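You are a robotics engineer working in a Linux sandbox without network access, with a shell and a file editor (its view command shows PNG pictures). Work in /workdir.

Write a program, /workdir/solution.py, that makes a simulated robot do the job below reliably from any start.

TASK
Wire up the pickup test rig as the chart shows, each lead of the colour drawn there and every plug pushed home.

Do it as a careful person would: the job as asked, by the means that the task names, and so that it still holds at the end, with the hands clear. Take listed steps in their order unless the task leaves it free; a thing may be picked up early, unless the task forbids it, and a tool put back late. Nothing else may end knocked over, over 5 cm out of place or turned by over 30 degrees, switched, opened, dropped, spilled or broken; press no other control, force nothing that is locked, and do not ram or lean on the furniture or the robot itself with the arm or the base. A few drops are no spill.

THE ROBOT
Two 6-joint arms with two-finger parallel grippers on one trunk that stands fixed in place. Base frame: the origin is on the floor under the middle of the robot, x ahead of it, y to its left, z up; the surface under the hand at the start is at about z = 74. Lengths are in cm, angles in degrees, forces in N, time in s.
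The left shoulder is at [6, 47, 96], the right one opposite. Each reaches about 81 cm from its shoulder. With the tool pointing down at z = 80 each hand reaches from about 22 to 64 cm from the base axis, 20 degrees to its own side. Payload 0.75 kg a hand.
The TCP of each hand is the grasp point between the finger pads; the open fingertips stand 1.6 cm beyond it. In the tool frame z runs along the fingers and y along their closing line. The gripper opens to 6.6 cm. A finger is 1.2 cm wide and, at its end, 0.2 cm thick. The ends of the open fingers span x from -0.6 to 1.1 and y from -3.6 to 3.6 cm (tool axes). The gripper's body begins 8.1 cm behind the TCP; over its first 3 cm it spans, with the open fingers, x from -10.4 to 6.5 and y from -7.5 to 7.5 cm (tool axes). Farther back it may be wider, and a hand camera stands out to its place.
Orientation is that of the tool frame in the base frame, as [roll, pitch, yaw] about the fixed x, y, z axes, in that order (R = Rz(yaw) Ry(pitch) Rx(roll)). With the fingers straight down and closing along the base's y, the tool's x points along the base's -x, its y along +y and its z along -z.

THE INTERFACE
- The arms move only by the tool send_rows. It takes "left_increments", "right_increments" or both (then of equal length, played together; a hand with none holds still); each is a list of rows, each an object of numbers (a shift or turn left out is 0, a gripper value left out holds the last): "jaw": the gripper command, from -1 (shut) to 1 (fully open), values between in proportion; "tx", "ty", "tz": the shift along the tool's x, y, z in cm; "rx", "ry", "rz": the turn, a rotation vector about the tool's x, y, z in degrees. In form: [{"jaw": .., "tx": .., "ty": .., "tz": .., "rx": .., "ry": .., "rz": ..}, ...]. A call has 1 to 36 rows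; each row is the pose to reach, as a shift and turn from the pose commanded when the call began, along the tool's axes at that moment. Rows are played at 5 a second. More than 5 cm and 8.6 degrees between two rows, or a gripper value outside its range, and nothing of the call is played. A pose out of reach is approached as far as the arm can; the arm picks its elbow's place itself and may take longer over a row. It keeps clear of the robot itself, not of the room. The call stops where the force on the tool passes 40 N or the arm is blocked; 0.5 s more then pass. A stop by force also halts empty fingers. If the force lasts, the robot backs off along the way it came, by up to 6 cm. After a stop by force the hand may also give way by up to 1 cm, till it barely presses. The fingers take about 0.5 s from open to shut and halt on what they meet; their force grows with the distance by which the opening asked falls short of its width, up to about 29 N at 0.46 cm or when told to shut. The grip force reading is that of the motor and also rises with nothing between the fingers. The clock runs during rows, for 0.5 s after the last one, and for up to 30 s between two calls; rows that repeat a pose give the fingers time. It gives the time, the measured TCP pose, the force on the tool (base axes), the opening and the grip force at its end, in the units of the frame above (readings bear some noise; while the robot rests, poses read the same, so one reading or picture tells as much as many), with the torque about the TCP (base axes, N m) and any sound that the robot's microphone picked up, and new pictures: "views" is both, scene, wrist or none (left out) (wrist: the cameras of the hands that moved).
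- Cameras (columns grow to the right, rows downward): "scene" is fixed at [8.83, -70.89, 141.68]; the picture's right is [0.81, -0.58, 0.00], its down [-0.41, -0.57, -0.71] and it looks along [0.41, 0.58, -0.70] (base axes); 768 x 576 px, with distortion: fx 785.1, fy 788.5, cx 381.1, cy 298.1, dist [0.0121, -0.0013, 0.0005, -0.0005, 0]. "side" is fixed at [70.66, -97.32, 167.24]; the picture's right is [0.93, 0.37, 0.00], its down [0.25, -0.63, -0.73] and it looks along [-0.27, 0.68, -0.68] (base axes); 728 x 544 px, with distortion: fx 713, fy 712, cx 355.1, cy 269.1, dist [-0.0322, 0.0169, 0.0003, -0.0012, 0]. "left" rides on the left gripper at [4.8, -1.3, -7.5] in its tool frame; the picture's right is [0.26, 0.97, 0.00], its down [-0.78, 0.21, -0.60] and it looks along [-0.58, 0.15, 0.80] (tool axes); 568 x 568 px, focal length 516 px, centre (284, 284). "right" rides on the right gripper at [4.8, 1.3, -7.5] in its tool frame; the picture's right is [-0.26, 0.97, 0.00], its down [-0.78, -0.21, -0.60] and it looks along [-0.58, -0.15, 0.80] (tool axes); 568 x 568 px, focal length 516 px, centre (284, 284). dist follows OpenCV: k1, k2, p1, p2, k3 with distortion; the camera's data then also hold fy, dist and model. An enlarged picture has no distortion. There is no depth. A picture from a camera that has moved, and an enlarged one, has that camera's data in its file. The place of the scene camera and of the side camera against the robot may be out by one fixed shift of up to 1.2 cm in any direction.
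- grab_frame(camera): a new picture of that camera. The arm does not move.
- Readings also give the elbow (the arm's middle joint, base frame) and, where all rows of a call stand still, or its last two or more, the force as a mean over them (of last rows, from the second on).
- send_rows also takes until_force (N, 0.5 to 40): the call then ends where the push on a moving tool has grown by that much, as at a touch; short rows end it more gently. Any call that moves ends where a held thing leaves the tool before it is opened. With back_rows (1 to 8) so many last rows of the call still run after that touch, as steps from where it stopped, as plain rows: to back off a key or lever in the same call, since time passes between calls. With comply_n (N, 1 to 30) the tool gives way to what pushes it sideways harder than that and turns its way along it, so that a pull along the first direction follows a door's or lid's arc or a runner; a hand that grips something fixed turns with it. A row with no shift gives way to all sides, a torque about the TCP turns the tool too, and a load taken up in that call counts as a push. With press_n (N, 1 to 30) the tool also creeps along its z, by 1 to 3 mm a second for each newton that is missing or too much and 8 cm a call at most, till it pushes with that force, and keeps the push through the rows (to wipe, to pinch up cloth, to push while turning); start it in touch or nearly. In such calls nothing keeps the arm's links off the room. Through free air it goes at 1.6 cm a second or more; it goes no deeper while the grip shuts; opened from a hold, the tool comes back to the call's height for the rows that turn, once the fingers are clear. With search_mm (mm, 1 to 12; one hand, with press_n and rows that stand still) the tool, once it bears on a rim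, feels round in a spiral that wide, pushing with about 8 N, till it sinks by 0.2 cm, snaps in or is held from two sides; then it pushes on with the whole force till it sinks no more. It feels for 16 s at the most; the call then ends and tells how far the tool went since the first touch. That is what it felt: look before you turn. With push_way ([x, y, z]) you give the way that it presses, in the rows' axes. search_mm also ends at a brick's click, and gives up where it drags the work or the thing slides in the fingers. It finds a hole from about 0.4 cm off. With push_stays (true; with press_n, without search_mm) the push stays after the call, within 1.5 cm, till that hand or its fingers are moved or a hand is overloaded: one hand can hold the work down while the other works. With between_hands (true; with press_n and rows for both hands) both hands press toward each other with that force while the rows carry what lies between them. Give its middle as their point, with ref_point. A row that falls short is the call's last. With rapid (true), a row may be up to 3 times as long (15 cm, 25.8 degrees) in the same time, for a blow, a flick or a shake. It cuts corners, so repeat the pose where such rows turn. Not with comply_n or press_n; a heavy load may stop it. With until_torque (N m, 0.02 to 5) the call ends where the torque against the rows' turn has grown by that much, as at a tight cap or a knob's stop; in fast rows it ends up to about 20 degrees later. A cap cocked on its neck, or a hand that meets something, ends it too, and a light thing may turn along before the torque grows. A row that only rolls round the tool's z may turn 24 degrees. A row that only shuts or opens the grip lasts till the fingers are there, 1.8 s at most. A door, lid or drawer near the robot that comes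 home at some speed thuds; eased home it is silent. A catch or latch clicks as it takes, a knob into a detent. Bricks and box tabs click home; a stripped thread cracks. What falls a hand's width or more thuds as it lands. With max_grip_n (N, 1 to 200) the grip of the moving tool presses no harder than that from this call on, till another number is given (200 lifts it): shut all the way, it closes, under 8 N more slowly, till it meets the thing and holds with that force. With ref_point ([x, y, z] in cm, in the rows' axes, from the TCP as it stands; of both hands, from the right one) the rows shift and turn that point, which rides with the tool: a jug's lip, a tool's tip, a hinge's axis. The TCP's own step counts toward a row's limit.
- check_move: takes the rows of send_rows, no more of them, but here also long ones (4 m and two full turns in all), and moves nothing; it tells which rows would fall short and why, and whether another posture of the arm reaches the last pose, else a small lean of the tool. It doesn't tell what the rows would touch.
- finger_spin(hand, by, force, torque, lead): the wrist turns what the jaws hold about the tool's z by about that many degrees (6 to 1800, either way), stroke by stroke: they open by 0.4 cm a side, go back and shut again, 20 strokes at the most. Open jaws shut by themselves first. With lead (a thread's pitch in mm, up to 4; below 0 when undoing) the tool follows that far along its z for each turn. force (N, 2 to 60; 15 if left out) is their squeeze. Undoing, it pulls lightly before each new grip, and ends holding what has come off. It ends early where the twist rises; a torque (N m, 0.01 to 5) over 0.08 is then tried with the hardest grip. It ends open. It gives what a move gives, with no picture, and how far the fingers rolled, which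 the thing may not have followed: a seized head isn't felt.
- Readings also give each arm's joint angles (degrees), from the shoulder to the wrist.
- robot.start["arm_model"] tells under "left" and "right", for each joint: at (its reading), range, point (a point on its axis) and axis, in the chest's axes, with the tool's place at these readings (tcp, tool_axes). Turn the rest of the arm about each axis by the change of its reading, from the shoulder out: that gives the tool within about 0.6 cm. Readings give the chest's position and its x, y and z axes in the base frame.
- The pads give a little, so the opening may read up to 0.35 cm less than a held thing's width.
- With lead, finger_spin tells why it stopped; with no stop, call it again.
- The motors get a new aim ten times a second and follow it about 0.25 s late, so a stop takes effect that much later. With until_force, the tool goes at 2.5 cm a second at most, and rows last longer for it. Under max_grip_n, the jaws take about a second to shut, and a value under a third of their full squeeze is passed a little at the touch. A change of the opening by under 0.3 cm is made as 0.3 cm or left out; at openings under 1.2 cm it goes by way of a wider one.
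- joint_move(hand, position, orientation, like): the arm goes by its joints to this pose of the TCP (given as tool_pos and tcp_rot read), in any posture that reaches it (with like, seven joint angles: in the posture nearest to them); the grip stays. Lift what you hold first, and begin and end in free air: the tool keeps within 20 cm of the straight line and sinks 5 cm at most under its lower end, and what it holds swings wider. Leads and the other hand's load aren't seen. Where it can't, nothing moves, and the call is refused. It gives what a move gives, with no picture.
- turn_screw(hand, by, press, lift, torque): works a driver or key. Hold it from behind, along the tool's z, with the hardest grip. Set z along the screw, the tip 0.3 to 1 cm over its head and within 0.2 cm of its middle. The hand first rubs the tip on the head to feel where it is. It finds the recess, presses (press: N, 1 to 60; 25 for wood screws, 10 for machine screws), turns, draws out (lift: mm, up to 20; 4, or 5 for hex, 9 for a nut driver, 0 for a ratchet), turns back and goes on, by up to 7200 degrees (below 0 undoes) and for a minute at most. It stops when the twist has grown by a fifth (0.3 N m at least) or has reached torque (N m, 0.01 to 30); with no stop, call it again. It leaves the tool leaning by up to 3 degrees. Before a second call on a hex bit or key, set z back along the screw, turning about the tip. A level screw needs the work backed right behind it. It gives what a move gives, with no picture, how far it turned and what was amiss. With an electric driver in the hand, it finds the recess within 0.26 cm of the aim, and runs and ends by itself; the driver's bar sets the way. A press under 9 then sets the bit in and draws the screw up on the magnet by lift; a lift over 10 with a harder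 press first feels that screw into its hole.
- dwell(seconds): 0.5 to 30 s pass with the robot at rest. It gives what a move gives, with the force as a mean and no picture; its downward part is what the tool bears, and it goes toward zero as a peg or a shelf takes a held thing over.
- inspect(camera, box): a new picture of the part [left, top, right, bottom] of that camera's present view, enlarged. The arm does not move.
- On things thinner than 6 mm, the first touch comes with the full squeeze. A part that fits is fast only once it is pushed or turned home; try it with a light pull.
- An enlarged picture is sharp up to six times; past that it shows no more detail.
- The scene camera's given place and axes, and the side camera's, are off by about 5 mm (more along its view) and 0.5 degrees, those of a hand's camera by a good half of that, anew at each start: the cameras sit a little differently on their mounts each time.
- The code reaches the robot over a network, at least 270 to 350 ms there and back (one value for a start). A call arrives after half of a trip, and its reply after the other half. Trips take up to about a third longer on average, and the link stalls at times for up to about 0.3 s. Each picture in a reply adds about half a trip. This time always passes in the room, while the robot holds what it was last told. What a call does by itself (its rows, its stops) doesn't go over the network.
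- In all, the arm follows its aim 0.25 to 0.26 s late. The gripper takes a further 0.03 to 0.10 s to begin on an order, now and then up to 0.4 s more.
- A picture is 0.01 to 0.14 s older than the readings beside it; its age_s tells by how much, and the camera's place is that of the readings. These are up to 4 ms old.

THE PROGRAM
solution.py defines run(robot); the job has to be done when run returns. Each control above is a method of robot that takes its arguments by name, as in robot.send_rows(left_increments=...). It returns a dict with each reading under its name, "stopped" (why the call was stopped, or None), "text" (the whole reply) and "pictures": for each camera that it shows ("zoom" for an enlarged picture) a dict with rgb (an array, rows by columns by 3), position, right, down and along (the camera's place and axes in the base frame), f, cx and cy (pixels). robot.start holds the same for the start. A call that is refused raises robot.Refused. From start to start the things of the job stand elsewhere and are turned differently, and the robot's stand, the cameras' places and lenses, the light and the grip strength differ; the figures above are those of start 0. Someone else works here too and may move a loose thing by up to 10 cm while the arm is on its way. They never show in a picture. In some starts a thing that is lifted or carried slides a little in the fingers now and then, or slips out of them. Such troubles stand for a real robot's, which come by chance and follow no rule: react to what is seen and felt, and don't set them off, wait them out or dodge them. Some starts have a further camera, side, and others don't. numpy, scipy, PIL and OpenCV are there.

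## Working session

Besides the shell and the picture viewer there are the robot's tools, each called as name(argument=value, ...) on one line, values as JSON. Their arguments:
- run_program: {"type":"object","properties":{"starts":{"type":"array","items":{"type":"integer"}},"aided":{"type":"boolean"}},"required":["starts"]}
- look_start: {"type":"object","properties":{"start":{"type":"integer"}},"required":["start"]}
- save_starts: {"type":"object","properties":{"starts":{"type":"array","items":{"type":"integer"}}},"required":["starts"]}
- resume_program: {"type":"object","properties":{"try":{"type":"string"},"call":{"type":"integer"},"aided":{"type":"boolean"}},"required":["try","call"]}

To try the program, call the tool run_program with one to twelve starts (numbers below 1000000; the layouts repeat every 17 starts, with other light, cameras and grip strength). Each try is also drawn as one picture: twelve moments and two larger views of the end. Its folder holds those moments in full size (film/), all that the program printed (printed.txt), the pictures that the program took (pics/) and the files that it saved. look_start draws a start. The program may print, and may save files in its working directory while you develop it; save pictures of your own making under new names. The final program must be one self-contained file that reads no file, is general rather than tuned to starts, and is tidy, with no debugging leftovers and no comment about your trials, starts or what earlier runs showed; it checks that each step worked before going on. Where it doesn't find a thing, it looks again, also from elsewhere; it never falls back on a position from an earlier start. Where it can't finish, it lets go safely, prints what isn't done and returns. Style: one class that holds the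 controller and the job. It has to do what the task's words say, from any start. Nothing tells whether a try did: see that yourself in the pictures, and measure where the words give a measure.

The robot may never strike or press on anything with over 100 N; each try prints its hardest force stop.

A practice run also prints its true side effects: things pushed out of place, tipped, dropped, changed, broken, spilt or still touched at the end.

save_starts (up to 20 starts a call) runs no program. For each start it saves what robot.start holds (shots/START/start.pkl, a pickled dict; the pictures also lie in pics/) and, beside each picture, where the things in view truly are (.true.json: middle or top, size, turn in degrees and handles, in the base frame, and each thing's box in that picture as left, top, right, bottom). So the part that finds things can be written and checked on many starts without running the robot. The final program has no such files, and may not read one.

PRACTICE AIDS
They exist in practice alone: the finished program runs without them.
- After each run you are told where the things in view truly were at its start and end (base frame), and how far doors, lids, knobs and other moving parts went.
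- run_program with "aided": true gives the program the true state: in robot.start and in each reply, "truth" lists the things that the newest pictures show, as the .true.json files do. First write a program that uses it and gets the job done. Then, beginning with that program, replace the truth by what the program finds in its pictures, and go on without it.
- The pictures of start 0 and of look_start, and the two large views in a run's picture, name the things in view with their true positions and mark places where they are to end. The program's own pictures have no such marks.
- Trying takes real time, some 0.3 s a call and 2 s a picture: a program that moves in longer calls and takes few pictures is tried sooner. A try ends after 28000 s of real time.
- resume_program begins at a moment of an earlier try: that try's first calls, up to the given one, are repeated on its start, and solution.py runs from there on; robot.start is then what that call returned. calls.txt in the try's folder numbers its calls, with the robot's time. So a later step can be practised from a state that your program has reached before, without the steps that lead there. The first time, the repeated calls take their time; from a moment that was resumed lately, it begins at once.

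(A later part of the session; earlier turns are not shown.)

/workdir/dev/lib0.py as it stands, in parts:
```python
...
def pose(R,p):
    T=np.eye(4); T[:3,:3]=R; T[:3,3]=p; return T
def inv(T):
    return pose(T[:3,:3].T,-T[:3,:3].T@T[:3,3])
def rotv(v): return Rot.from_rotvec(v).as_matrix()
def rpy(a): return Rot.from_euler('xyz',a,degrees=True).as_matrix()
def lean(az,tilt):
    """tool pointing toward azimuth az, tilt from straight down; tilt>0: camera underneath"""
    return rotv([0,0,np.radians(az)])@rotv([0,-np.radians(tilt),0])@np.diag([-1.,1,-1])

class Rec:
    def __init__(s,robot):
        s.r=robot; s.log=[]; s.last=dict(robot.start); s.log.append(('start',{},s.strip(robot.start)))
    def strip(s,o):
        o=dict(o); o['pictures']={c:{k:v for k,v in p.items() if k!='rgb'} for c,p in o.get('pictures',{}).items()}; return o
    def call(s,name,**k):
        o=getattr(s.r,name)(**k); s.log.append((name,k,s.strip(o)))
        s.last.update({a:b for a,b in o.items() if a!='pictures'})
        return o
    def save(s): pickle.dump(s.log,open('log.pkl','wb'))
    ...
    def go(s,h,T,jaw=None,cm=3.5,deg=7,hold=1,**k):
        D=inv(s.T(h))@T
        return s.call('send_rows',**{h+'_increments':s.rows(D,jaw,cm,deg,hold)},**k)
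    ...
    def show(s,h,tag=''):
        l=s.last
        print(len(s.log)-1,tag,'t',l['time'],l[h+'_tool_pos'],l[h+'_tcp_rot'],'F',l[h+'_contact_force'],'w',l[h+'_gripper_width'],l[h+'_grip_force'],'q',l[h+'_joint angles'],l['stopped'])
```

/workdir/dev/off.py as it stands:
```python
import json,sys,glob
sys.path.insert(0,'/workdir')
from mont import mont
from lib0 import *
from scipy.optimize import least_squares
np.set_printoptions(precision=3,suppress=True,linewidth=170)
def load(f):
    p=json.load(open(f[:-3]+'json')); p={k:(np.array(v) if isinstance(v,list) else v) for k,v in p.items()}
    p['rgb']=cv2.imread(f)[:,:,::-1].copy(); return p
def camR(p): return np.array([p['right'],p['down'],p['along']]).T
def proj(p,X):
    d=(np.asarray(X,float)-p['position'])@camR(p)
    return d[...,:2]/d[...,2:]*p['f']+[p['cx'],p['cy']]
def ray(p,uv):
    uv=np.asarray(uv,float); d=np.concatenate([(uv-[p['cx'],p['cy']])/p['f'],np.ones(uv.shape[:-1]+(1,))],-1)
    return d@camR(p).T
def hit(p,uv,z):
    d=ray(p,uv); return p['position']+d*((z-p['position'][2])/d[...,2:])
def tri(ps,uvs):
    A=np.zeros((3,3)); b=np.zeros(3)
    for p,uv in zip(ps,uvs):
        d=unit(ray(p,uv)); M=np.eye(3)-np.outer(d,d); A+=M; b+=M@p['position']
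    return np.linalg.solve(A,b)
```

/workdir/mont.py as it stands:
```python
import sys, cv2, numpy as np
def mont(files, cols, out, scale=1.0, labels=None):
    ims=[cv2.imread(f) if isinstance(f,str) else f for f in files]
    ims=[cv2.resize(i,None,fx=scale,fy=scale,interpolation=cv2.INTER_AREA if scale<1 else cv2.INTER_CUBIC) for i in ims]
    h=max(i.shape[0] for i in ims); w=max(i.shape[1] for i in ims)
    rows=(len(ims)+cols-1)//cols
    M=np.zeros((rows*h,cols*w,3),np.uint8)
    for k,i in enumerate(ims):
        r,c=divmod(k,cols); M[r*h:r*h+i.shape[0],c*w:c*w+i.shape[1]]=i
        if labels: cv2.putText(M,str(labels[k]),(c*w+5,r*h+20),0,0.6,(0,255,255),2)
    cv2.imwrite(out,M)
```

```bash
cd /workdir/dev && cat > vis.py <<'EOF'
from lib0 import *
from scipy.optimize import least_squares
from scipy import ndimage as ndi
SOCK={'pN':(10.6,11),'pM':(10.6,0),'pB':(10.6,-11),'sN':(0,3.6),'sM':(0,-1.2),'sB':(0,-6),'sO':(0,-12),'bat':(0,12.5),
      'aP':(-10.8,13.4),'aI':(-10.8,8.6),'tO':(-10.8,2.4),'tI':(-10.8,-2.4),'vO':(-10.8,-8.6),'vI':(-10.8,-13.4)}
TOP=78.0
class View:
    def __init__(s,p):
        s.rgb=p['rgb']; s.T=pose(np.array([p['right'],p['down'],p['along']]).T,p['position'])
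        U,_,V=np.linalg.svd(s.T[:3,:3]); s.T[:3,:3]=U@V
        s.f=np.array([p['f'],p.get('fy',p['f'])],float); s.c=np.array([p['cx'],p['cy']],float)-.5
        if 'dist' in p:
            K=np.array([[s.f[0],0,s.c[0]],[0,s.f[1],s.c[1]],[0,0,1]]); s.rgb=cv2.undistort(s.rgb,K,np.array(p['dist'],float))
    def project(s,X,T=None):
        T=s.T if T is None else T
        d=(np.asarray(X,float)-T[:3,3])@T[:3,:3]
        return d[...,:2]/np.maximum(d[...,2:],1e-3)*s.f+s.c
    def ray(s,uv,T=None):
        T=s.T if T is None else T
        uv=np.asarray(uv,float)
        return np.concatenate([(uv-s.c)/s.f,np.ones(uv.shape[:-1]+(1,))],-1)@T[:3,:3].T
    def hit(s,uv,z,T=None):
        T=s.T if T is None else T
        d=s.ray(uv,T); return T[:3,3]+d*((z-T[2,3])/d[...,2:])
    def plan(s,centre,half,z,res):
        """top view: pixel (row i, col j) lies at centre-half+(i,j)/res in x,y"""
        n=(2*np.array(half)*res).astype(int)+1
        X=np.stack([*np.meshgrid(centre[0]-half[0]+np.arange(n[0])/res,centre[1]-half[1]+np.arange(n[1])/res,indexing='ij'),np.full(n,z)],-1)
        uv=s.project(X).astype(np.float32); H,W=s.rgb.shape[:2]
        ok=(uv[...,0]>0)&(uv[...,0]<W-1)&(uv[...,1]>0)&(uv[...,1]<H-1)
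        return cv2.remap(s.rgb,uv[...,0],uv[...,1],cv2.INTER_LINEAR,borderMode=cv2.BORDER_REPLICATE).astype(np.float32),ok,X
def disc(r0,r1,res):
    n=int(r1*res+1); r=np.hypot(*np.mgrid[-n:n+1,-n:n+1])
    k=np.clip(r1*res-r+.5,0,1)*(np.clip(r-r0*res+.5,0,1) if r0 else 1)
    return (k/k.sum()).astype(np.float32)
def ring_spots(v,centre,half,res=16):
    im,ok,X=v.plan(centre,half,TOP,res)
    g=im.min(2); F=lambda a,k:cv2.filter2D(a,-1,k)
    ring=disc(.38,.6,res); m=F(g,ring); sd=np.sqrt(np.maximum(F(g*g,ring)-m*m,0))
    hole=F(g,disc(0,.2,res)); sat=F(im.max(2)-g,ring)
    sc=(m-hole)/(sd+.06*m+.15*sat+2)*(F(ok.astype(np.float32),ring)>.99)
    pk=np.argwhere((sc==ndi.maximum_filter(sc,res))&(sc>1.6))
    out=[]
    for i,j in pk:
        r=int(.42*res)
        if min(i,j)<r or i+r>=g.shape[0] or j+r>=g.shape[1]: continue
        w=np.clip(m[i,j]-.25*(m[i,j]-hole[i,j])-g[i-r:i+r+1,j-r:j+r+1],0,.5*(m[i,j]-hole[i,j]))*(np.hypot(*np.mgrid[-r:r+1,-r:r+1])<=r)
        out.append([*v.project((X[i-r:i+r+1,j-r:j+r+1]*w[...,None]).sum((0,1))/w.sum()),sc[i,j]])
    return np.array(out).reshape(-1,3)
def nudge(T,x):
    return pose(rotv(x[:3])@T[:3,:3],T[:3,3]+x[3:6])
def fit_camera(v,X,uv,sig_rot,sig_pos,px=.4):
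    f=lambda x:np.r_[(v.project(X,nudge(v.T,x))-uv).ravel()/px,x[:3]/np.radians(sig_rot),x[3:]/sig_pos]
    r=least_squares(f,np.zeros(6)); return nudge(v.T,r.x),r
def match_sockets(v,X,spots,max_deg=9,tol=.8):
    """pair the seen rings with the rig's sockets by turning the camera"""
    if len(spots)<2: return []
    a=X-v.T[:3,3]; dist=np.linalg.norm(a,axis=1); a=a/dist[:,None]
    b=v.ray(spots[:,:2]); b/=np.linalg.norm(b,axis=1)[:,None]
    I,J=np.nonzero(a@b.T>np.cos(np.radians(max_deg))); best=(0,[])
    for m in range(len(I)):
        for n in range(m):
            if I[m]==I[n] or J[m]==J[n]: continue
            A,B=a[[I[m],I[n]]],b[[J[m],J[n]]]
            if abs(np.linalg.norm(A[0]-A[1])/np.linalg.norm(B[0]-B[1])-1)>.1: continue
            U,_,V=np.linalg.svd(A.T@B); Rm=U@np.diag([1,1,np.linalg.det(U@V)])@V
            ang=np.degrees(np.arccos(np.clip((np.trace(Rm)-1)/2,-1,1)))
            if ang>max_deg: continue
            e=np.linalg.norm(a[:,None]-(b@Rm.T)[None],axis=2)*dist[:,None]
            k=e.argmin(1); e=e.min(1); good=e<tol
            s=((1-.4*e[good]/tol)*np.minimum(spots[k[good],2],4)).sum()-.1*ang
            if s>best[0]: best=(s,[(i,k[i]) for i in np.nonzero(good)[0]])
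    return best[1]
def rig_rough(v):
    im,ok,X=v.plan((45,0),(35,35),TOP,4)
    r,g,b=np.moveaxis(cv2.GaussianBlur(im,(0,0),1)+4,2,0)
    ms=[(g>1.2*r)&(g>1.1*b),(b>1.35*g)&(r>1.08*g),(r>1.45*g)&(g>1.7*b)]
    k=np.ones((25,33),np.float32)/825
    sc=sum(np.roll(cv2.filter2D((m&ok).astype(np.float32),-1,k),int(-dy*4),1) for m,dy in zip(ms,(11,0,-11)))
    i,j=np.unravel_index(cv2.GaussianBlur(sc,(0,0),3).argmax(),sc.shape)
    return X[i,j,:2]+[10.8,0],sc[i,j]
def sockets(c,yaw=0):
    P=np.array([(*p,0) for p in SOCK.values()]); return P@rotv([0,0,yaw]).T+[c[0],c[1],TOP]
EOF
cat > m2.py <<'EOF'
from off import *
from vis import *
import vis
res={}
for i in range(17):
    d=pickle.load(open(f'../shots/{i}/start.pkl','rb')); line=f'{i:2d}'
    for cam in ('scene','side'):
        v=View(d['pictures'][cam]); c,s=rig_rough(v)
        sp=ring_spots(v,c,(16,19)); X=sockets(c); M=match_sockets(v,X,sp,3)
        if len(M)>=4:
            I,J=np.array(M).T; P=v.hit(sp[J,:2],TOP); A=sockets((0,0))[I]
            r=least_squares(lambda x:(x[3]*sockets((0,0),x[2])[I,:2]+x[:2]-P[:,:2]).ravel(),[*c,0,1])
            line+=f' | {cam} {c} {s:.2f} n={len(sp)},{len(M)} fit {r.x[:2]} yaw {np.degrees(r.x[2]):.2f} sc {r.x[3]:.3f} rms {r.fun.std():.2f}'
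            res.setdefault(i,[]).append(r.x[:2])
        else: line+=f' | {cam} {c} {s:.2f} n={len(sp)},{len(M)}'
    print(line)
pickle.dump({i:np.mean(v,0) for i,v in res.items()},open('rigs.pkl','wb'))
EOF
python3 m2.py
```

```text
 0 | scene [40.3  -7.25] 2.67 n=20,14 fit [40.531 -6.041] yaw 0.18 sc 1.001 rms 0.03 | side [41.05 -6.75] 2.62 n=24,14 fit [40.339 -5.472] yaw -0.13 sc 1.011 rms 0.02
 1 | scene [40.55  0.25] 2.34 n=21,14 fit [40.459 -1.04 ] yaw 0.19 sc 1.004 rms 0.06 | side [41.8 -1.5] 2.50 n=25,14 fit [40.863 -0.44 ] yaw -0.01 sc 1.018 rms 0.01
 2 | scene [51.55 -1.  ] 2.61 n=15,13 fit [52.03  0.3 ] yaw -0.61 sc 1.009 rms 0.06 | side [52.8 -1. ] 0.95 n=21,9 fit [51.858 -2.276] yaw -0.08 sc 1.017 rms 0.02
 3 | scene [46.05  9.75] 2.30 n=16,13 fit [46.523  9.66 ] yaw -0.06 sc 1.044 rms 0.05 | side [46.05 13.75] 1.78 n=12,9 fit [46.557 12.016] yaw -0.35 sc 1.009 rms 0.02
 4 | scene [42.05  4.75] 2.64 n=24,14 fit [42.664  6.33 ] yaw 0.38 sc 1.036 rms 0.06 | side [40.55  3.25] 2.54 n=20,14 fit [42.573  2.25 ] yaw -0.27 sc 1.027 rms 0.01
 5 | scene [51.8 -1.5] 1.94 n=18,13 fit [51.568 -1.182] yaw 0.03 sc 1.003 rms 0.01 | side [51.55 -0.5 ] 2.62 n=20,14 fit [51.793 -1.392] yaw 0.07 sc 1.002 rms 0.02
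 6 | scene [46.8   9.25] 2.45 n=19,13 fit [47.16   8.129] yaw 0.28 sc 1.010 rms 0.01 | side [45.8  8.5] 2.61 n=26,13 fit [46.378  7.509] yaw 0.32 sc 1.014 rms 0.03
 7 | scene [50.8   8.75] 2.66 n=22,14 fit [51.509 10.043] yaw -0.03 sc 1.013 rms 0.02 | side [50.8   9.25] 2.49 n=24,13 fit [51.092  8.174] yaw 0.16 sc 1.005 rms 0.02
 8 | scene [41.3  -0.25] 2.49 n=26,14 fit [41.524  1.347] yaw 0.05 sc 1.047 rms 0.04 | side [41.8  -1.75] 2.52 n=18,14 fit [41.419 -2.772] yaw 0.04 sc 1.008 rms 0.02
 9 | scene [49.8 -2. ] 2.64 n=19,14 fit [50.013 -0.978] yaw 0.03 sc 1.004 rms 0.03 | side [50.8 -1. ] 2.56 n=23,14 fit [50.678 -2.208] yaw -0.48 sc 1.013 rms 0.03
10 | scene [45.3   2.75] 2.61 n=23,14 fit [45.585  4.158] yaw 0.40 sc 1.001 rms 0.05 | side [46.3  3. ] 2.46 n=18,13 fit [46.067  2.095] yaw -0.13 sc 1.013 rms 0.03
11 | scene [50.8  -1.25] 1.90 n=15,11 fit [52.51  -3.715] yaw 0.38 sc 1.044 rms 0.07 | side [50.8  -2.25] 2.65 n=19,14 fit [51.118 -1.059] yaw -0.01 sc 1.010 rms 0.02
12 | scene [51.05  9.75] 2.65 n=20,14 fit [51.377  8.723] yaw 0.25 sc 1.003 rms 0.02 | side [51.05  9.25] 2.55 n=18,14 fit [50.058  8.723] yaw 0.13 sc 1.017 rms 0.02
13 | scene [46.55  6.5 ] 2.48 n=15,13 fit [47.407  7.98 ] yaw -0.02 sc 1.050 rms 0.06 | side [46.05  4.25] 2.57 n=25,14 fit [45.709  3.515] yaw -0.15 sc 1.016 rms 0.01
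14 | scene [41.3  -2.75] 1.75 n=24,13 fit [41.638 -5.264] yaw -0.76 sc 1.057 rms 0.10 | side [41.3  -1.75] 2.64 n=25,14 fit [40.401 -0.971] yaw -0.18 sc 1.010 rms 0.02
15 | scene [50.05  8.25] 1.61 n=13,8 fit [50.874  8.881] yaw -0.01 sc 1.006 rms 0.01 | side [51.05  8.25] 2.52 n=21,14 fit [50.803  7.587] yaw 0.18 sc 1.006 rms 0.01
16 | scene [45.8   1.25] 2.52 n=20,14 fit [45.736  2.358] yaw 0.23 sc 1.007 rms 0.04 | side [46.3  4. ] 2.57 n=24,14 fit [45.745  3.136] yaw -0.17 sc 1.004 rms 0.02
```

```bash
cd /workdir/dev && cat > m3.py <<'EOF'
from off import *
from vis import *
data=[]
for i in range(17):
    d=pickle.load(open(f'../shots/{i}/start.pkl','rb'))
    for cam in ('scene','side'):
        v=View(d['pictures'][cam]); c,s=rig_rough(v)
        sp=ring_spots(v,c,(16,19)); X=sockets(c); M=match_sockets(v,X,sp,3)
        I,J=np.array(M).T; data.append((i,v,I,sp[J,:2],c))
# bundle: global scale, height; per start rig xy, common shift; per view nudge
from scipy.sparse import lil_matrix
S0=sockets((0,0))-[0,0,TOP]
def f(x):
    out=[]; sc,z=x[:2]; D=x[2:44].reshape(14,3); per=x[44:44+17*5].reshape(17,5); nu=x[44+85:].reshape(-1,6)
    for k,(i,v,I,uv,c) in enumerate(data):
        T=nudge(v.T,nu[k]); T[:3,3]+=per[i,2:]
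        out+=[(v.project((S0+D)[I]*sc+[*per[i,:2],z],T)-uv).ravel()/.3,nu[k,:3]/np.radians(.3),nu[k,3:]/.35]
    return np.concatenate(out+[per[:,2:].ravel()/.55,D.ravel()/.05])
x0=np.zeros(44+85+34*6); x0[:2]=1,78
for i,v,I,uv,c in data: x0[44+5*i:46+5*i]=c
r=least_squares(f,x0,loss='soft_l1'); x=r.x
C=np.linalg.inv(r.jac.T@r.jac)
print(x[:2],np.sqrt(np.diag(C)[:2])); print((S0+x[2:44].reshape(14,3)).T); print(x[44:129].reshape(17,5)); print(x[129:].reshape(-1,6).std(0))
pickle.dump({i:x[44+5*i:46+5*i] for i in range(17)},open('rigs.pkl','wb'))
EOF
python3 m3.py
```

```text
[ 1.001 78.761] [0.002 0.196]
[[ 10.602  10.603  10.608  -0.     -0.002  -0.      0.004  -0.006 -10.807 -10.805 -10.801 -10.799 -10.799 -10.798]
 [ 11.      0.006 -10.992   3.602  -1.198  -6.    -11.994  12.498  13.394   8.598   2.398  -2.408  -8.604 -13.4  ]
 [ -0.009  -0.003  -0.003  -0.005  -0.002  -0.     -0.003  -0.004   0.      0.007   0.003   0.009   0.006   0.004]]
[[40.867 -6.194 -0.     0.     0.099]
 [41.295 -1.079  0.     0.    -0.252]
 [51.399 -0.469  0.    -0.    -0.053]
 [46.203 12.983 -0.     0.    -0.194]
 [41.62   3.9   -0.    -0.    -0.105]
 [51.535 -1.478 -0.    -0.     0.417]
 [46.049  8.717  0.    -0.     0.066]
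 [50.977  8.883  0.    -0.     0.191]
 [41.259 -2.23   0.     0.    -0.139]
 [50.492 -1.421  0.     0.     0.066]
 [45.858  3.581 -0.    -0.     0.208]
 [50.687 -1.524  0.     0.     0.02 ]
 [50.954  8.957  0.    -0.    -0.057]
 [46.122  4.26   0.    -0.    -0.345]
 [40.782 -1.32   0.    -0.    -0.053]
 [50.823  7.995  0.     0.     0.26 ]
 [45.979  2.485  0.    -0.    -0.087]]
[0.003 0.003 0.003 0.143 0.177 0.176]
```

```bash
cd /workdir/dev && sed -i 's/^TOP=78.0/TOP=78.8/' vis.py && cat > ik.py <<'EOF'
from lib0 import *
SH={'left':np.array([6,47,96.]),'right':np.array([6,-47,96.])}
SG={'left':np.array([-1,1,1,-1,1,-1]),'right':np.ones(6)}
L1=np.hypot(5.955,30); OFF=np.arctan2(5.955,30); L2=30.0; L3=19.975
LO=np.array([-175,-104,2,-175,-105,-175]); HI=np.array([175,70,178,175,126,175])
def Rz(a): return rotv([0,0,a])
def Ry(a): return rotv([0,a,0])
def fk(h,q):
    a=np.radians(q)*SG[h]; A=Rz(a[0])@Ry(a[1]); B=A@Ry(a[2]); C=B@Rz(a[3])@Ry(a[4])@Rz(a[5])
    return pose(C,SH[h]+A@[5.955,0,30]+B[:,2]*L2+C[:,2]*L3)
def ik(h,T):
    """both wrist postures, elbow up; and the wrist's distance"""
    w=T[:3,3]-L3*T[:3,2]-SH[h]; d=np.linalg.norm(w)
    a1=np.arctan2(w[1],w[0]); dd=min(d,L1+L2-1e-6)
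    bend=np.pi-np.arccos(np.clip((L1**2+L2**2-dd**2)/(2*L1*L2),-1,1))
    a2=np.arctan2(np.hypot(w[0],w[1]),w[2])-np.arctan2(L2*np.sin(bend),L1+L2*np.cos(bend))-OFF; a3=bend+OFF
    W=(Rz(a1)@Ry(a2+a3)).T@T[:3,:3]
    a5=np.arccos(np.clip(W[2,2],-1,1)); a4=np.arctan2(W[1,2],W[0,2]); a6=np.arctan2(W[2,1],-W[2,0])
    wrap=lambda x:(x+np.pi)%(2*np.pi)-np.pi
    return [np.degrees([a1,a2,a3,a4,a5,a6])*SG[h],np.degrees([a1,a2,a3,wrap(a4+np.pi),-a5,wrap(a6+np.pi)])*SG[h]],d
def q6(o,h): return np.array(o[h+'_joint angles'])[[0,1,3,4,5,6]]
EOF
cat > m4.py <<'EOF'
from off import *
from vis import *
from ik import *
rigs=pickle.load(open('rigs.pkl','rb'))
d=pickle.load(open('../shots/0/start.pkl','rb'))
for h in SH:
    T=fk(h,q6(d,h)); print(T[:3,3],d[h+'_tool_pos'],ik(h,T),q6(d,h))
for i in (0,3,11,12,14):
    print('start',i,rigs[i])
    for n,s in zip(SOCK,sockets(rigs[i])):
        line=n.ljust(4)
        for h in SH:
            r=s-SH[h]; az=np.degrees(np.arctan2(r[1],r[0])); line+=f' | {h} az {az:4.0f}'
            for tl in (25,45):
                q,dd=ik(h,pose(lean(az,tl),s+[0,0,4]))
                line+=f' t{tl}: d={dd:.0f} q5={q[0][4]*(1 if abs(q[0][3])<90 else -1):4.0f}'
        if n in('pN','pM','pB','sM','aP','tI','vI'): print(line)
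EOF
python3 m4.py
```

```text
[ 34.867   4.998 102.248] [34.87, 5.02, 102.2] ([array([55.5, 33.9, 47.2,  0. , 99.9, 55.2]), array([  55.5,   33.9,   47.2,  180. ,  -99.9, -124.8])], np.float64(57.62480414940781)) [55.5 33.9 47.2  0.  99.9 55.2]
[ 34.552 -23.547 108.536] [34.57, -23.49, 108.53] ([array([39.4,  2.7, 81.9, -0. , 96.2, 39.2]), array([  39.4,    2.7,   81.9, -180. ,  -96.2, -140.8])], np.float64(49.42488943224633)) [39.4  2.7 81.9  0.  96.2 39.2]
start 0 [40.867 -6.194]
pN   | left az  -43 t25: d=54 q5=  43 t45: d=48 q5=   8 | right az   49 t25: d=61 q5=  70 t45: d=55 q5=  20
pM   | left az  -49 t25: d=62 q5=  70 t45: d=56 q5=  23 | right az   42 t25: d=53 q5=  41 t45: d=47 q5=   7
pB   | left az  -55 t25: d=70 q5=  69 t45: d=65 q5=  46 | right az   33 t25: d=46 q5=  30 t45: d=40 q5=  -3
sM   | left az  -57 t25: d=56 q5=  48 t45: d=50 q5=  12 | right az   49 t25: d=45 q5=  28 t45: d=39 q5=  -5
aP   | left az  -59 t25: d=38 q5=  21 t45: d=32 q5= -12 | right az   66 t25: d=51 q5=  38 t45: d=45 q5=   4
tI   | left az  -67 t25: d=52 q5=  40 t45: d=46 q5=   6 | right az   58 t25: d=37 q5=  20 t45: d=31 q5= -13
vI   | left az  -70 t25: d=63 q5=  69 t45: d=57 q5=  25 | right az   49 t25: d=28 q5=  12 t45: d=22 q5= -22
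start 3 [46.203 12.983]
pN   | left az  -24 t25: d=48 q5=  32 t45: d=42 q5=  -1 | right az   54 t25: d=79 q5=  69 t45: d=73 q5=  46
pM   | left az  -34 t25: d=53 q5=  41 t45: d=47 q5=   7 | right az   50 t25: d=70 q5=  69 t45: d=64 q5=  46
pB   | left az  -42 t25: d=60 q5=  59 t45: d=54 q5=  18 | right az   44 t25: d=62 q5=  70 t45: d=56 q5=  24
sM   | left az  -41 t25: d=45 q5=  29 t45: d=39 q5=  -4 | right az   56 t25: d=63 q5=  69 t45: d=57 q5=  26
aP   | left az  -35 t25: d=28 q5=  11 t45: d=22 q5= -23 | right az   68 t25: d=71 q5=  69 t45: d=65 q5=  46
tI   | left az  -51 t25: d=39 q5=  21 t45: d=33 q5= -12 | right az   63 t25: d=56 q5=  48 t45: d=51 q5=  12
vI   | left az  -58 t25: d=48 q5=  32 t45: d=42 q5=  -1 | right az   58 t25: d=47 q5=  31 t45: d=41 q5=  -2
start 11 [50.687 -1.524]
pN   | left az  -34 t25: d=59 q5=  55 t45: d=53 q5=  16 | right az   46 t25: d=71 q5=  69 t45: d=65 q5=  46
pM   | left az  -41 t25: d=65 q5=  69 t45: d=59 q5=  35 | right az   39 t25: d=63 q5=  69 t45: d=57 q5=  27
pB   | left az  -47 t25: d=73 q5=  69 t45: d=67 q5=  46 | right az   32 t25: d=57 q5=  50 t45: d=51 q5=  13
sM   | left az  -48 t25: d=59 q5=  55 t45: d=53 q5=  16 | right az   45 t25: d=55 q5=  44 t45: d=49 q5=   9
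aP   | left az  -46 t25: d=41 q5=  23 t45: d=35 q5=  -9 | right az   60 t25: d=60 q5=  60 t45: d=54 q5=  18
tI   | left az  -56 t25: d=53 q5=  41 t45: d=47 q5=   7 | right az   52 t25: d=47 q5=  31 t45: d=41 q5=  -2
vI   | left az  -61 t25: d=62 q5=  70 t45: d=56 q5=  24 | right az   43 t25: d=39 q5=  21 t45: d=33 q5= -12
start 12 [50.954  8.957]
pN   | left az  -26 t25: d=54 q5=  42 t45: d=48 q5=   8 | right az   50 t25: d=79 q5=  69 t45: d=73 q5=  46
pM   | left az  -34 t25: d=59 q5=  57 t45: d=53 q5=  17 | right az   45 t25: d=71 q5=  69 t45: d=65 q5=  46
pB   | left az  -41 t25: d=66 q5=  69 t45: d=60 q5=  38 | right az   39 t25: d=63 q5=  69 t45: d=57 q5=  27
sM   | left az  -41 t25: d=51 q5=  38 t45: d=46 q5=   4 | right az   51 t25: d=63 q5=  69 t45: d=57 q5=  25
aP   | left az  -36 t25: d=34 q5=  17 t45: d=28 q5= -17 | right az   64 t25: d=69 q5=  69 t45: d=63 q5=  46
tI   | left az  -50 t25: d=45 q5=  28 t45: d=39 q5=  -4 | right az   57 t25: d=55 q5=  46 t45: d=49 q5=  10
vI   | left az  -56 t25: d=54 q5=  42 t45: d=48 q5=   8 | right az   51 t25: d=46 q5=  31 t45: d=40 q5=  -2
start 14 [40.782 -1.32 ]
pN   | left az  -39 t25: d=51 q5=  37 t45: d=45 q5=   3 | right az   51 t25: d=64 q5=  69 t45: d=58 q5=  31
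pM   | left az  -47 t25: d=58 q5=  53 t45: d=52 q5=  15 | right az   45 t25: d=56 q5=  48 t45: d=50 q5=  12
pB   | left az  -53 t25: d=66 q5=  69 t45: d=61 q5=  45 | right az   37 t25: d=49 q5=  34 t45: d=43 q5=   1
sM   | left az  -55 t25: d=52 q5=  40 t45: d=46 q5=   6 | right az   52 t25: d=48 q5=  33 t45: d=42 q5=   0
aP   | left az  -56 t25: d=34 q5=  17 t45: d=28 q5= -16 | right az   68 t25: d=56 q5=  46 t45: d=50 q5=  11
tI   | left az  -65 t25: d=48 q5=  33 t45: d=42 q5=  -0 | right az   61 t25: d=41 q5=  24 t45: d=35 q5=  -9
vI   | left az  -69 t25: d=58 q5=  53 t45: d=52 q5=  15 | right az   53 t25: d=32 q5=  15 t45: d=26 q5= -19
```

```bash
cd /workdir/dev && cat > e3.py <<'EOF'
CAM={'left':pose(np.array([[0.26,0.97,0],[-0.78,0.21,-0.6],[-0.58,0.15,0.8]]).T,[4.8,-1.3,-7.5]),'right':pose(np.array([[-0.26,0.97,0],[-0.78,-0.21,-0.6],[-0.58,-0.15,0.8]]).T,[4.8,1.3,-7.5])}
def run(robot):
    R=Rec(robot); rng=np.random.default_rng(1)
    c,_=rig_rough(View(robot.start['pictures']['scene']))
    R.go('right',pose(lean(-20,0),[35,-65,105]))
    for h,sg in (('left',1),('right',-1)):
        n=0
        while n<22:
            az=rng.uniform(-180,180) if n%2 else rng.uniform(-80,-10)*sg; tl=rng.uniform(-45,45); Rm=lean(az,tl)@rotv([np.radians(rng.uniform(-20,20)),0,0])
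            aim=np.array([*(c+rng.uniform(-5,5,2)),TOP]); d=rng.uniform(20,35)
            cam=aim-d*(Rm@CAM[h][:3,2]); T=pose(Rm,cam-Rm@CAM[h][:3,3])
            q,dd=ik(h,T); q=min(q,key=lambda q:abs(q[3]))
            if dd>58 or dd<25 or T[2,3]<90 or T[0,3]>c[0]+2 or (q<LO+10).any() or (q>HI-10).any() or (Rm@CAM[h][:3,2])[2]>-.45 or T[0,3]<15: continue
            try:
                R.call('joint_move',hand=h,position=list(T[:3,3]),orientation=list(Rot.from_matrix(Rm).as_euler('xyz',degrees=True)),like=[q[0],q[1],0,*q[2:]])
            except robot.Refused as e:
                print('refused',e); continue
            R.call('grab_frame',camera=h); R.show(h,str(np.round(T[:3,3],1))); n+=1
        R.call('joint_move',hand=h,position=[35,65*sg,105],orientation=[180,0,180])
    R.save()
EOF
cat > build.py <<'EOF'
import sys,re
out=''
for f in sys.argv[1:]:
    out+=re.sub(r'(?m)^from (lib0|vis|ik|off|kin) import \*\n','',open(f).read())+'\n'
open('/workdir/solution.py','w').write(out)
EOF
python3 build.py lib0.py ik.py vis.py e3.py
```

```text
(no output)
```

run_program(starts=[0,4])

```text
start 0: the program ran to its end; ended at 141 s after 91 calls; force stops 0; side effects: none; picture: runs/004_start0/film.png
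truly, at the start (base frame, cm): blue lead middle [56.1, 25.7, 74.3]; blue plug middle [57.3, 16.3, 74.6], turned 131.0 degrees; blue plug middle [53.3, 16.6, 74.6], turned 42.0 degrees; yellow lead middle [49.8, 27.4, 74.3]; yellow plug middle [48.3, 18.0, 74.6], turned 95.0 degrees; yellow plug middle [44.5, 19.4, 74.6], turned 102.0 degrees; red lead middle [38.0, 26.2, 74.3]; red plug middle [38.4, 16.9, 74.6], turned 130.0 degrees; red plug middle [34.5, 17.6, 74.6], turned 126.0 degrees; black lead middle [24.3, 25.5, 74.3]; black plug middle [26.7, 16.2, 74.6], turned 141.0 degrees; black plug middle [22.7, 16.1, 74.6], turned 122.0 degrees; green lead middle [58.6, -40.0, 74.3]; green plug middle [54.9, -31.2, 74.6], turned 82.0 degrees; green plug middle [51.7, -33.5, 74.6], turned 170.0 degrees; black lead middle [44.2, -41.9, 74.3]
truly, at the end (base frame, cm): blue lead middle [56.1, 25.7, 74.3]; blue plug middle [57.3, 16.3, 74.6], turned 131.0 degrees; blue plug middle [53.3, 16.6, 74.6], turned 42.0 degrees; yellow lead middle [49.8, 27.4, 74.3]; yellow plug middle [48.3, 18.0, 74.6], turned 95.0 degrees; yellow plug middle [44.5, 19.4, 74.6], turned 102.0 degrees; red lead middle [38.0, 26.2, 74.3]; red plug middle [38.4, 16.9, 74.6], turned 130.0 degrees; red plug middle [34.5, 17.6, 74.6], turned 126.0 degrees; black lead middle [24.3, 25.5, 74.3]; black plug middle [26.7, 16.2, 74.6], turned 141.0 degrees; black plug middle [22.7, 16.1, 74.6], turned 122.0 degrees; green lead middle [58.6, -40.0, 74.3]; green plug middle [54.9, -31.2, 74.6], turned 82.0 degrees; green plug middle [51.7, -33.5, 74.6], turned 170.0 degrees; black lead middle [44.2, -41.9, 74.3]
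, -49.4, 59.5, -103.7] None
60 [ 21.4 -13.3  93.9] t 93.4 [21.43, -13.29, 93.63] [-160.3, 7.4, -143.3] F [0.1, 0.0, 0.8] w 6.6 0.0 q [75.9, 10.7, 0.0, 103.1, -20.5, 74.5, 47.5] None
62 [ 36.9 -16.   95.6] t 96.5 [36.73, -16.03, 94.43] [-176.3, -41.1, 43.9] F [3.5, 3.5, 0.1] w 6.6 0.1 q [43.4, -0.8, 0.0, 124.5, 15.2, 15.7, 164.9] None
64 [ 35.6 -26.3  96.7] t 100.7 [35.28, -26.47, 96.15] [168.3, 4.7, -122.5] F [-4.4, -2.2, -1.6] w 6.6 0.0 q [28.1, 3.6, 0.0, 105.8, 13.1, 72.9, -34.0] None
66 [ 41.4 -14.3  98.2] t 103.5 [41.16, -14.4, 97.49] [174.0, -17.1, -80.8] F [-6.9, -6.7, -2.4] w 6.6 0.1 q [46.8, 37.7, 0.0, 51.5, -10.1, 106.0, -53.0] None
68 [ 32.6 -22.2 101.1] t 105.9 [32.65, -22.11, 100.12] [171.0, -8.8, -108.6] F [5.8, 4.8, 0.8] w 6.6 0.1 q [41.2, 9.9, 0.0, 89.5, 3.4, 92.7, -29.7] None
70 [ 37.3 -16.7  94.8] t 108.0 [36.91, -17.13, 94.25] [177.1, -13.2, -68.2] F [-3.2, -5.1, -0.3] w 6.6 0.1 q [48.9, 22.2, 0.0, 83.0, -10.5, 83.7, -60.7] None
72 [ 31.4 -12.7 100.6] t 110.7 [31.43, -12.91, 98.81] [-179.2, -7.7, -147.8] F [1.1, 1.6, -3.4] w 6.6 0.0 q [52.4, 19.0, 0.0, 78.4, 1.9, 90.2, 19.9] None
74 [41.  -2.6 96. ] t 113.2 [40.66, -2.92, 95.05] [171.2, -19.6, 136.1] F [-6.9, -6.5, -0.5] w 6.6 0.2 q [45.0, 37.2, 0.0, 57.9, 20.1, 76.8, 87.1] None
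76 [ 27.  -10.3 100.7] t 115.8 [27.05, -10.07, 99.31] [-172.6, -13.2, -139.2] F [3.9, 8.4, 0.0] w 6.6 0.1 q [61.4, 24.2, 0.0, 70.2, -2.4, 100.5, 19.6] None
78 [ 38.1 -11.2  98.9] t 118.5 [37.8, -11.28, 98.19] [176.4, -27.8, -68.7] F [-5.4, -9.5, -2.9] w 6.6 0.2 q [56.6, 39.6, 0.0, 49.4, -21.5, 109.6, -57.8] None
80 [ 38.5 -19.2  94.7] t 121.0 [38.37, -19.25, 93.37] [169.6, -4.0, -120.2] F [5.9, 4.7, -0.5] w 6.6 0.1 q [36.9, 21.5, 0.0, 85.5, 8.1, 80.9, -24.5] None
82 [37.6  2.4 92.5] t 124.4 [37.39, 2.08, 91.61] [172.9, -5.4, 129.1] F [-3.1, -5.3, -0.2] w 6.6 0.1 q [56.4, 44.8, 0.0, 48.6, 3.1, 78.3, 107.2] None
84 [ 37.6 -25.3  96.7] t 128.3 [37.61, -25.27, 95.59] [161.0, 6.3, -106.1] F [6.4, 3.6, -0.8] w 6.6 0.1 q [25.7, 13.7, 0.0, 94.5, 17.3, 82.7, -53.2] None
86 [40.9 -9.3 93.3] t 132.1 [40.92, -9.51, 92.93] [-174.9, -40.0, 65.6] F [0.2, -0.3, 1.5] w 6.6 0.1 q [38.8, 16.2, 0.0, 103.8, 42.9, 32.7, 120.1] None
88 [ 28.8 -17.6  94.8] t 135.2 [28.53, -17.97, 93.46] [-177.9, -6.3, -134.7] F [-0.2, 0.5, -3.3] w 6.6 0.0 q [52.9, 10.2, 0.0, 101.6, -1.3, 74.7, 7.8] None
90 [32.3 -6.7 98.8] t 137.8 [32.09, -6.84, 97.99] [178.9, -24.7, 177.7] F [-6.5, -6.3, -2.3] w 6.6 0.1 q [48.9, 35.7, 0.0, 55.7, 20.3, 103.0, 53.5] None

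start 4: the program ran to its end; ended at 132 s after 91 calls; force stops 0; side effects: none; picture: runs/004_start4/film.png
truly, at the start (base frame, cm): blue lead middle [54.0, 39.6, 74.3]; blue plug middle [55.3, 30.2, 74.6], turned 132.0 degrees; blue plug middle [51.3, 30.5, 74.6], turned 43.0 degrees; yellow lead middle [44.7, 37.1, 74.3]; yellow plug middle [47.8, 28.1, 74.6], turned 121.0 degrees; yellow plug middle [43.8, 27.6, 74.6], turned 130.0 degrees; red lead middle [35.0, 34.1, 74.3]; red plug middle [38.1, 25.3, 74.6], turned 148.0 degrees; red plug middle [34.1, 24.8, 74.6], turned 143.0 degrees; black lead middle [24.2, 33.9, 74.3]; black plug middle [27.6, 24.9, 74.6], turned 147.0 degrees; black plug middle [23.7, 24.3, 74.6], turned 128.0 degrees; green lead middle [52.7, -28.3, 74.3]; green plug middle [52.7, -18.8, 74.6], turned 60.0 degrees; green plug middle [48.8, -19.6, 74.6], turned 147.0 degrees; black lead middle [46.7, -28.6, 74.3]
truly, at the end (base frame, cm): blue lead middle [54.0, 39.6, 74.3]; blue plug middle [55.3, 30.2, 74.6], turned 132.0 degrees; blue plug middle [51.3, 30.5, 74.6], turned 43.0 degrees; yellow lead middle [44.7, 37.1, 74.3]; yellow plug middle [47.8, 28.1, 74.6], turned 121.0 degrees; yellow plug middle [43.8, 27.6, 74.6], turned 130.0 degrees; red lead middle [35.0, 34.1, 74.3]; red plug middle [38.1, 25.3, 74.6], turned 148.0 degrees; red plug middle [34.1, 24.8, 74.6], turned 143.0 degrees; black lead middle [24.2, 33.9, 74.3]; black plug middle [27.6, 24.9, 74.6], turned 147.0 degrees; black plug middle [23.7, 24.3, 74.6], turned 128.0 degrees; green lead middle [52.7, -28.3, 74.3]; green plug middle [52.7, -18.8, 74.6], turned 60.0 degrees; green plug middle [48.8, -19.6, 74.6], turned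 147.0 degrees; black lead middle [46.7, -28.6, 74.3]
 F [-2.0, -5.7, 0.8] w 6.6 0.2 q [74.4, 19.5, 0.0, 91.8, -4.7, 49.9, 58.8] None
60 [30.5 -4.6 93.2] t 89.4 [30.31, -5.0, 92.4] [164.3, 8.0, -132.0] F [-4.1, -5.5, -0.2] w 6.6 0.0 q [53.9, 22.1, 0.0, 87.5, 16.9, 61.9, -2.1] None
62 [35.1 -0.  91.9] t 91.8 [34.9, -0.27, 90.97] [163.0, -6.0, -136.6] F [-6.9, -9.1, -0.7] w 6.6 0.2 q [51.9, 46.4, 0.0, 48.3, 17.8, 88.8, 8.4] None
64 [28.5 -9.7 92.8] t 94.4 [28.46, -9.79, 91.46] [174.5, 4.8, -133.5] F [4.4, 6.1, -0.9] w 6.6 0.1 q [56.8, 15.8, 0.0, 97.6, 5.2, 60.9, 7.7] None
66 [ 41.3  -4.1 102.7] t 97.2 [41.23, -4.43, 101.74] [-166.6, -42.5, -21.9] F [-4.4, -7.4, -1.8] w 6.6 0.0 q [63.7, 25.9, 0.0, 72.4, -43.7, 67.6, -87.4] None
68 [35.1 -1.1 91.9] t 100.3 [34.86, -1.29, 91.02] [-172.5, -1.8, -149.5] F [-5.7, -9.4, -1.3] w 6.6 0.0 q [59.8, 46.7, 0.0, 46.1, -5.6, 92.5, 29.1] None
70 [36.8 -1.5 92.4] t 102.7 [36.48, -1.7, 90.94] [-178.6, -5.4, -89.0] F [2.4, 3.7, -1.0] w 6.6 0.1 q [57.6, 46.7, 0.0, 46.0, -4.2, 91.1, -33.4] None
72 [31.5 -5.4 99.2] t 104.7 [31.59, -5.33, 97.51] [168.3, -3.2, -123.0] F [6.2, 8.0, 1.6] w 6.6 0.0 q [53.8, 29.9, 0.0, 64.0, 11.5, 90.0, -3.3] None
74 [24.   4.9 99.9] t 107.3 [23.94, 4.65, 98.94] [167.3, -5.1, 174.7] F [-2.2, -8.4, -2.1] w 6.6 0.0 q [67.7, 31.9, 0.0, 58.1, 8.7, 79.3, 72.8] None
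76 [27.1 -7.2 95. ] t 109.7 [26.92, -7.17, 93.69] [176.8, 11.7, -140.6] F [3.2, 6.9, -0.6] w 6.6 0.1 q [63.1, 13.4, 0.0, 97.2, -2.0, 57.4, 24.2] None
78 [40.7 -2.  99.1] t 112.2 [40.62, -2.24, 98.17] [163.0, -28.7, 156.3] F [-9.0, -7.6, -2.3] w 6.6 0.1 q [41.3, 40.9, 0.0, 48.9, 32.8, 86.2, 68.2] None
80 [ 35.2 -13.3  90.5] t 115.2 [35.08, -13.48, 89.12] [171.6, 11.0, -101.9] F [5.6, 4.0, -2.0] w 6.6 0.0 q [43.2, 20.2, 0.0, 96.7, 15.3, 59.9, -43.1] None
82 [22.3  5.1 91.5] t 118.3 [22.06, 4.85, 90.61] [-167.8, 15.4, -160.0] F [-2.3, -10.7, -1.2] w 6.6 0.1 q [79.8, 44.2, 0.0, 53.4, -19.4, 85.9, 63.4] None
84 [30.2 -6.6 95.6] t 120.7 [30.23, -6.72, 94.03] [173.5, -2.7, -125.0] F [5.2, 8.3, -0.3] w 6.6 0.1 q [56.2, 26.1, 0.0, 76.3, 6.7, 80.2, 0.0] None
86 [37.3  0.6 98.4] t 124.0 [37.35, 0.52, 96.32] [171.8, -37.5, 37.3] F [3.4, 8.6, -0.8] w 6.6 0.1 q [64.7, 25.3, 0.0, 81.2, -33.2, 47.6, -132.7] None
88 [ 34.8 -12.5  97.3] t 127.0 [34.71, -12.61, 95.48] [-178.6, -5.6, -105.3] F [1.3, 2.3, -3.6] w 6.6 0.0 q [51.7, 22.6, 0.0, 79.1, -3.5, 83.0, -22.5] None
90 [40.1 -7.7 91.3] t 129.0 [39.69, -8.2, 90.51] [-163.3, -7.7, -82.7] F [-4.1, -6.4, 0.0] w 6.6 0.0 q [55.7, 31.1, 0.0, 76.7, -18.9, 67.7, -36.2] None
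```

```bash
cd /workdir/dev && python3 - <<'EOF'
s=open('lib0.py').read()
s=s.replace("        print(len(s.log)-1,tag,","        say(len(s.log)-1,tag,").replace("class Rec:","def say(*a):\n    with open('say.txt','a') as f: print(*a,file=f)\nnp.set_printoptions(precision=2,suppress=True,linewidth=170)\nclass Rec:")
open('lib0.py','w').write(s)
EOF
cat > m5.py <<'EOF'
from off import *
from vis import *
from ik import *
rigs=pickle.load(open('rigs.pkl','rb'))
for st in (0,4):
    d=f'../runs/004_start{st}'; L=pickle.load(open(d+'/log.pkl','rb')); fs=sorted(f for f in glob.glob(d+'/pics/*.png') if '/000' not in f)
    obs=[]; k=0
    for i,(n,a,o) in enumerate(L):
        if n!='grab_frame': continue
        h=a['camera']; p=load(fs[k]); k+=1; v=View(p); rd=L[i-1][2]
        X=sockets(rigs[st]); sp=ring_spots(v,rigs[st],(19,22)); M=match_sockets(v,X,sp,9,1.0)
        if len(M)<4: print(h,'few',len(M)); continue
        I,J=np.array(M).T; T,r=fit_camera(v,X[I],sp[J,:2],5,3)
        Tt=pose(rpy(rd[h+'_tcp_rot']),rd[h+'_tool_pos']); D=T@inv(v.T)
        e=np.abs(r.fun[:-6]).max()*.4
        if st==0: print(h[0],len(M),f'{e:.2f}','rot',Rot.from_matrix(D[:3,:3]).as_rotvec(degrees=True),'tool',Tt[:3,:3].T@Rot.from_matrix(D[:3,:3]).as_rotvec(degrees=True),'tcp',(D@Tt)[:3,3]-Tt[:3,3],q6(rd,h))
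        if e<1.5: obs.append((h,q6(rd,h),Tt,v.T,T,X[I],sp[J,:2],v.f,v.c,q6(L[i-3][2],h) if i>3 else q6(rd,h),rd))
    pickle.dump(obs,open(f'obs{st}.pkl','wb'))
EOF
python3 m5.py
```

```text
l 10 0.08 rot [-0.219 -2.966 -2.054] tool [ 0.247 -2.911  2.128] tcp [-0.181 -0.757  0.24 ] [ 86.5  44.3  50.7 -18.8  79.   75.7]
l 7 0.05 rot [ 0.559 -3.433 -2.757] tool [0.933 2.098 3.798] tcp [-0.369 -0.476  0.306] [  67.2   37.9   68.5  -26.2   40.9 -154. ]
l 11 0.06 rot [ 0.15  -2.692 -3.24 ] tool [ 0.638 -2.     3.655] tcp [-0.397 -0.974  0.343] [ 79.   25.   92.2 -24.3  46.1  78.6]
l 12 0.31 rot [ 1.269 -3.454 -1.682] tool [-0.556  3.301  2.272] tcp [-0.191 -0.143  0.338] [  60.6   35.6   51.3  -25.3   75.7 -104. ]
l 11 0.06 rot [ 0.249 -2.925 -2.049] tool [-1.524 -2.872  1.498] tcp [-0.108 -0.667  0.132] [ 78.7  41.5  54.9 -20.7  89.8  45.7]
l 10 0.14 rot [ 1.413 -3.137 -2.032] tool [-3.26   0.96   2.103] tcp [-0.386 -0.314 -0.179] [ 54.3  36.2  64.    3.9  79.3 -26.5]
l 11 0.06 rot [ 0.552 -3.174 -1.603] tool [-1.348 -2.598  2.093] tcp [-0.186 -0.557 -0.274] [66.1 39.3 54.5 11.  79.2 52.6]
l 11 0.06 rot [ 1.59  -3.112 -1.761] tool [-3.127  1.579  1.747] tcp [-0.496 -0.247 -0.322] [ 48.6  34.7  63.   13.8  85.4 -35.6]
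l 11 0.08 rot [ 0.34  -2.862 -3.153] tool [-0.667 -1.575  3.914] tcp [-0.46  -0.822  0.174] [ 72.2  13.8 106.4  -5.6  39.   43.6]
l 11 0.13 rot [ 1.852 -3.096 -2.031] tool [-2.365  2.5    2.303] tcp [-0.438 -0.111 -0.213] [ 44.9  28.2  73.2   8.2  75.9 -58.2]
l 13 0.04 rot [ 0.575 -3.046 -2.277] tool [-3.081 -1.328  1.88 ] tcp [-0.168 -0.553  0.02 ] [ 72.4  24.8  76.1 -15.5  83.5   9.4]
l 13 0.07 rot [ 0.585 -3.1   -1.87 ] tool [-3.44  -0.629  1.105] tcp [-0.227 -0.402 -0.033] [ 72.   30.5  63.1 -13.5  97.3  -2.7]
l 10 0.09 rot [ 1.194 -3.019 -2.809] tool [-2.209 -0.228  3.674] tcp [-0.439 -0.47  -0.097] [ 55.4  12.4 106.6  17.2  45.6  -5.2]
l 9 0.06 rot [ 1.44  -2.979 -2.015] tool [-3.171 -0.483  2.173] tcp [-0.324 -0.383 -0.27 ] [51.6 39.3 62.1 11.1 77.8  0.5]
l 7 0.10 rot [ 1.016 -2.953 -1.598] tool [-2.588 -1.942  1.356] tcp [-0.3   -0.411 -0.448] [57.6 45.6 49.9 15.3 91.6 30.5]
l 13 0.06 rot [ 0.527 -3.059 -2.133] tool [-3.011 -1.516  1.68 ] tcp [-0.158 -0.505 -0.042] [ 72.5  26.2  72.7 -10.8  87.4  14.4]
l 10 0.06 rot [ 0.75  -3.1   -1.995] tool [-2.879 -1.548  1.863] tcp [-0.179 -0.52  -0.078] [67.  30.  67.6 -5.5 83.9 16.4]
l 6 0.22 rot [ 1.172 -3.464 -1.536] tool [ 1.357 -1.294  3.495] tcp [-0.21  -0.415 -0.3  ] [ 53.2  43.4  56.2  27.5  47.3 118.4]
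l 11 0.14 rot [ 0.42  -2.992 -2.482] tool [-1.656 -2.26   2.728] tcp [-0.212 -0.725  0.088] [ 72.7  24.9  81.4 -11.1  66.4  37.6]
l 7 0.28 rot [ 0.842 -3.446 -2.253] tool [-0.925  3.268  2.476] tcp [-0.298 -0.205  0.33 ] [ 66.   44.8  52.4 -30.4  69.3 -99.6]
l 12 0.06 rot [ 0.583 -3.091 -1.928] tool [-2.949 -1.519  1.615] tcp [-0.244 -0.501 -0.124] [70.4 38.2 57.9 -6.9 88.3 15.5]
l 8 0.22 rot [ 0.757 -3.471 -1.748] tool [ 2.138 -0.7    3.259] tcp [-0.068 -0.374 -0.051] [ 59.6  46.9  48.7   6.   55.2 136.7]
r 6 0.26 rot [-1.06  -0.041 -2.041] tool [0.29  0.736 2.16 ] tcp [-0.17  -0.331  0.285] [56.8 45.1 52.   2.  99.5 21.1]Traceback (most recent call last):
  File "/workdir/dev/m5.py", line 17, in <module>
    if e<1.5: obs.append((h,q6(rd,h),Tt,v.T,T,X[I],sp[J,:2],v.f,v.c,q6(L[i-3][2],h) if i>3 else q6(rd,h),rd))
                                                                    ~~^^^^^^^^^^^^^
  File "/workdir/dev/ik.py", line 21, in q6
    def q6(o,h): return np.array(o[h+'_joint angles'])[[0,1,3,4,5,6]]
                                 ~^^^^^^^^^^^^^^^^^^^
KeyError: 'right_joint angles'
```

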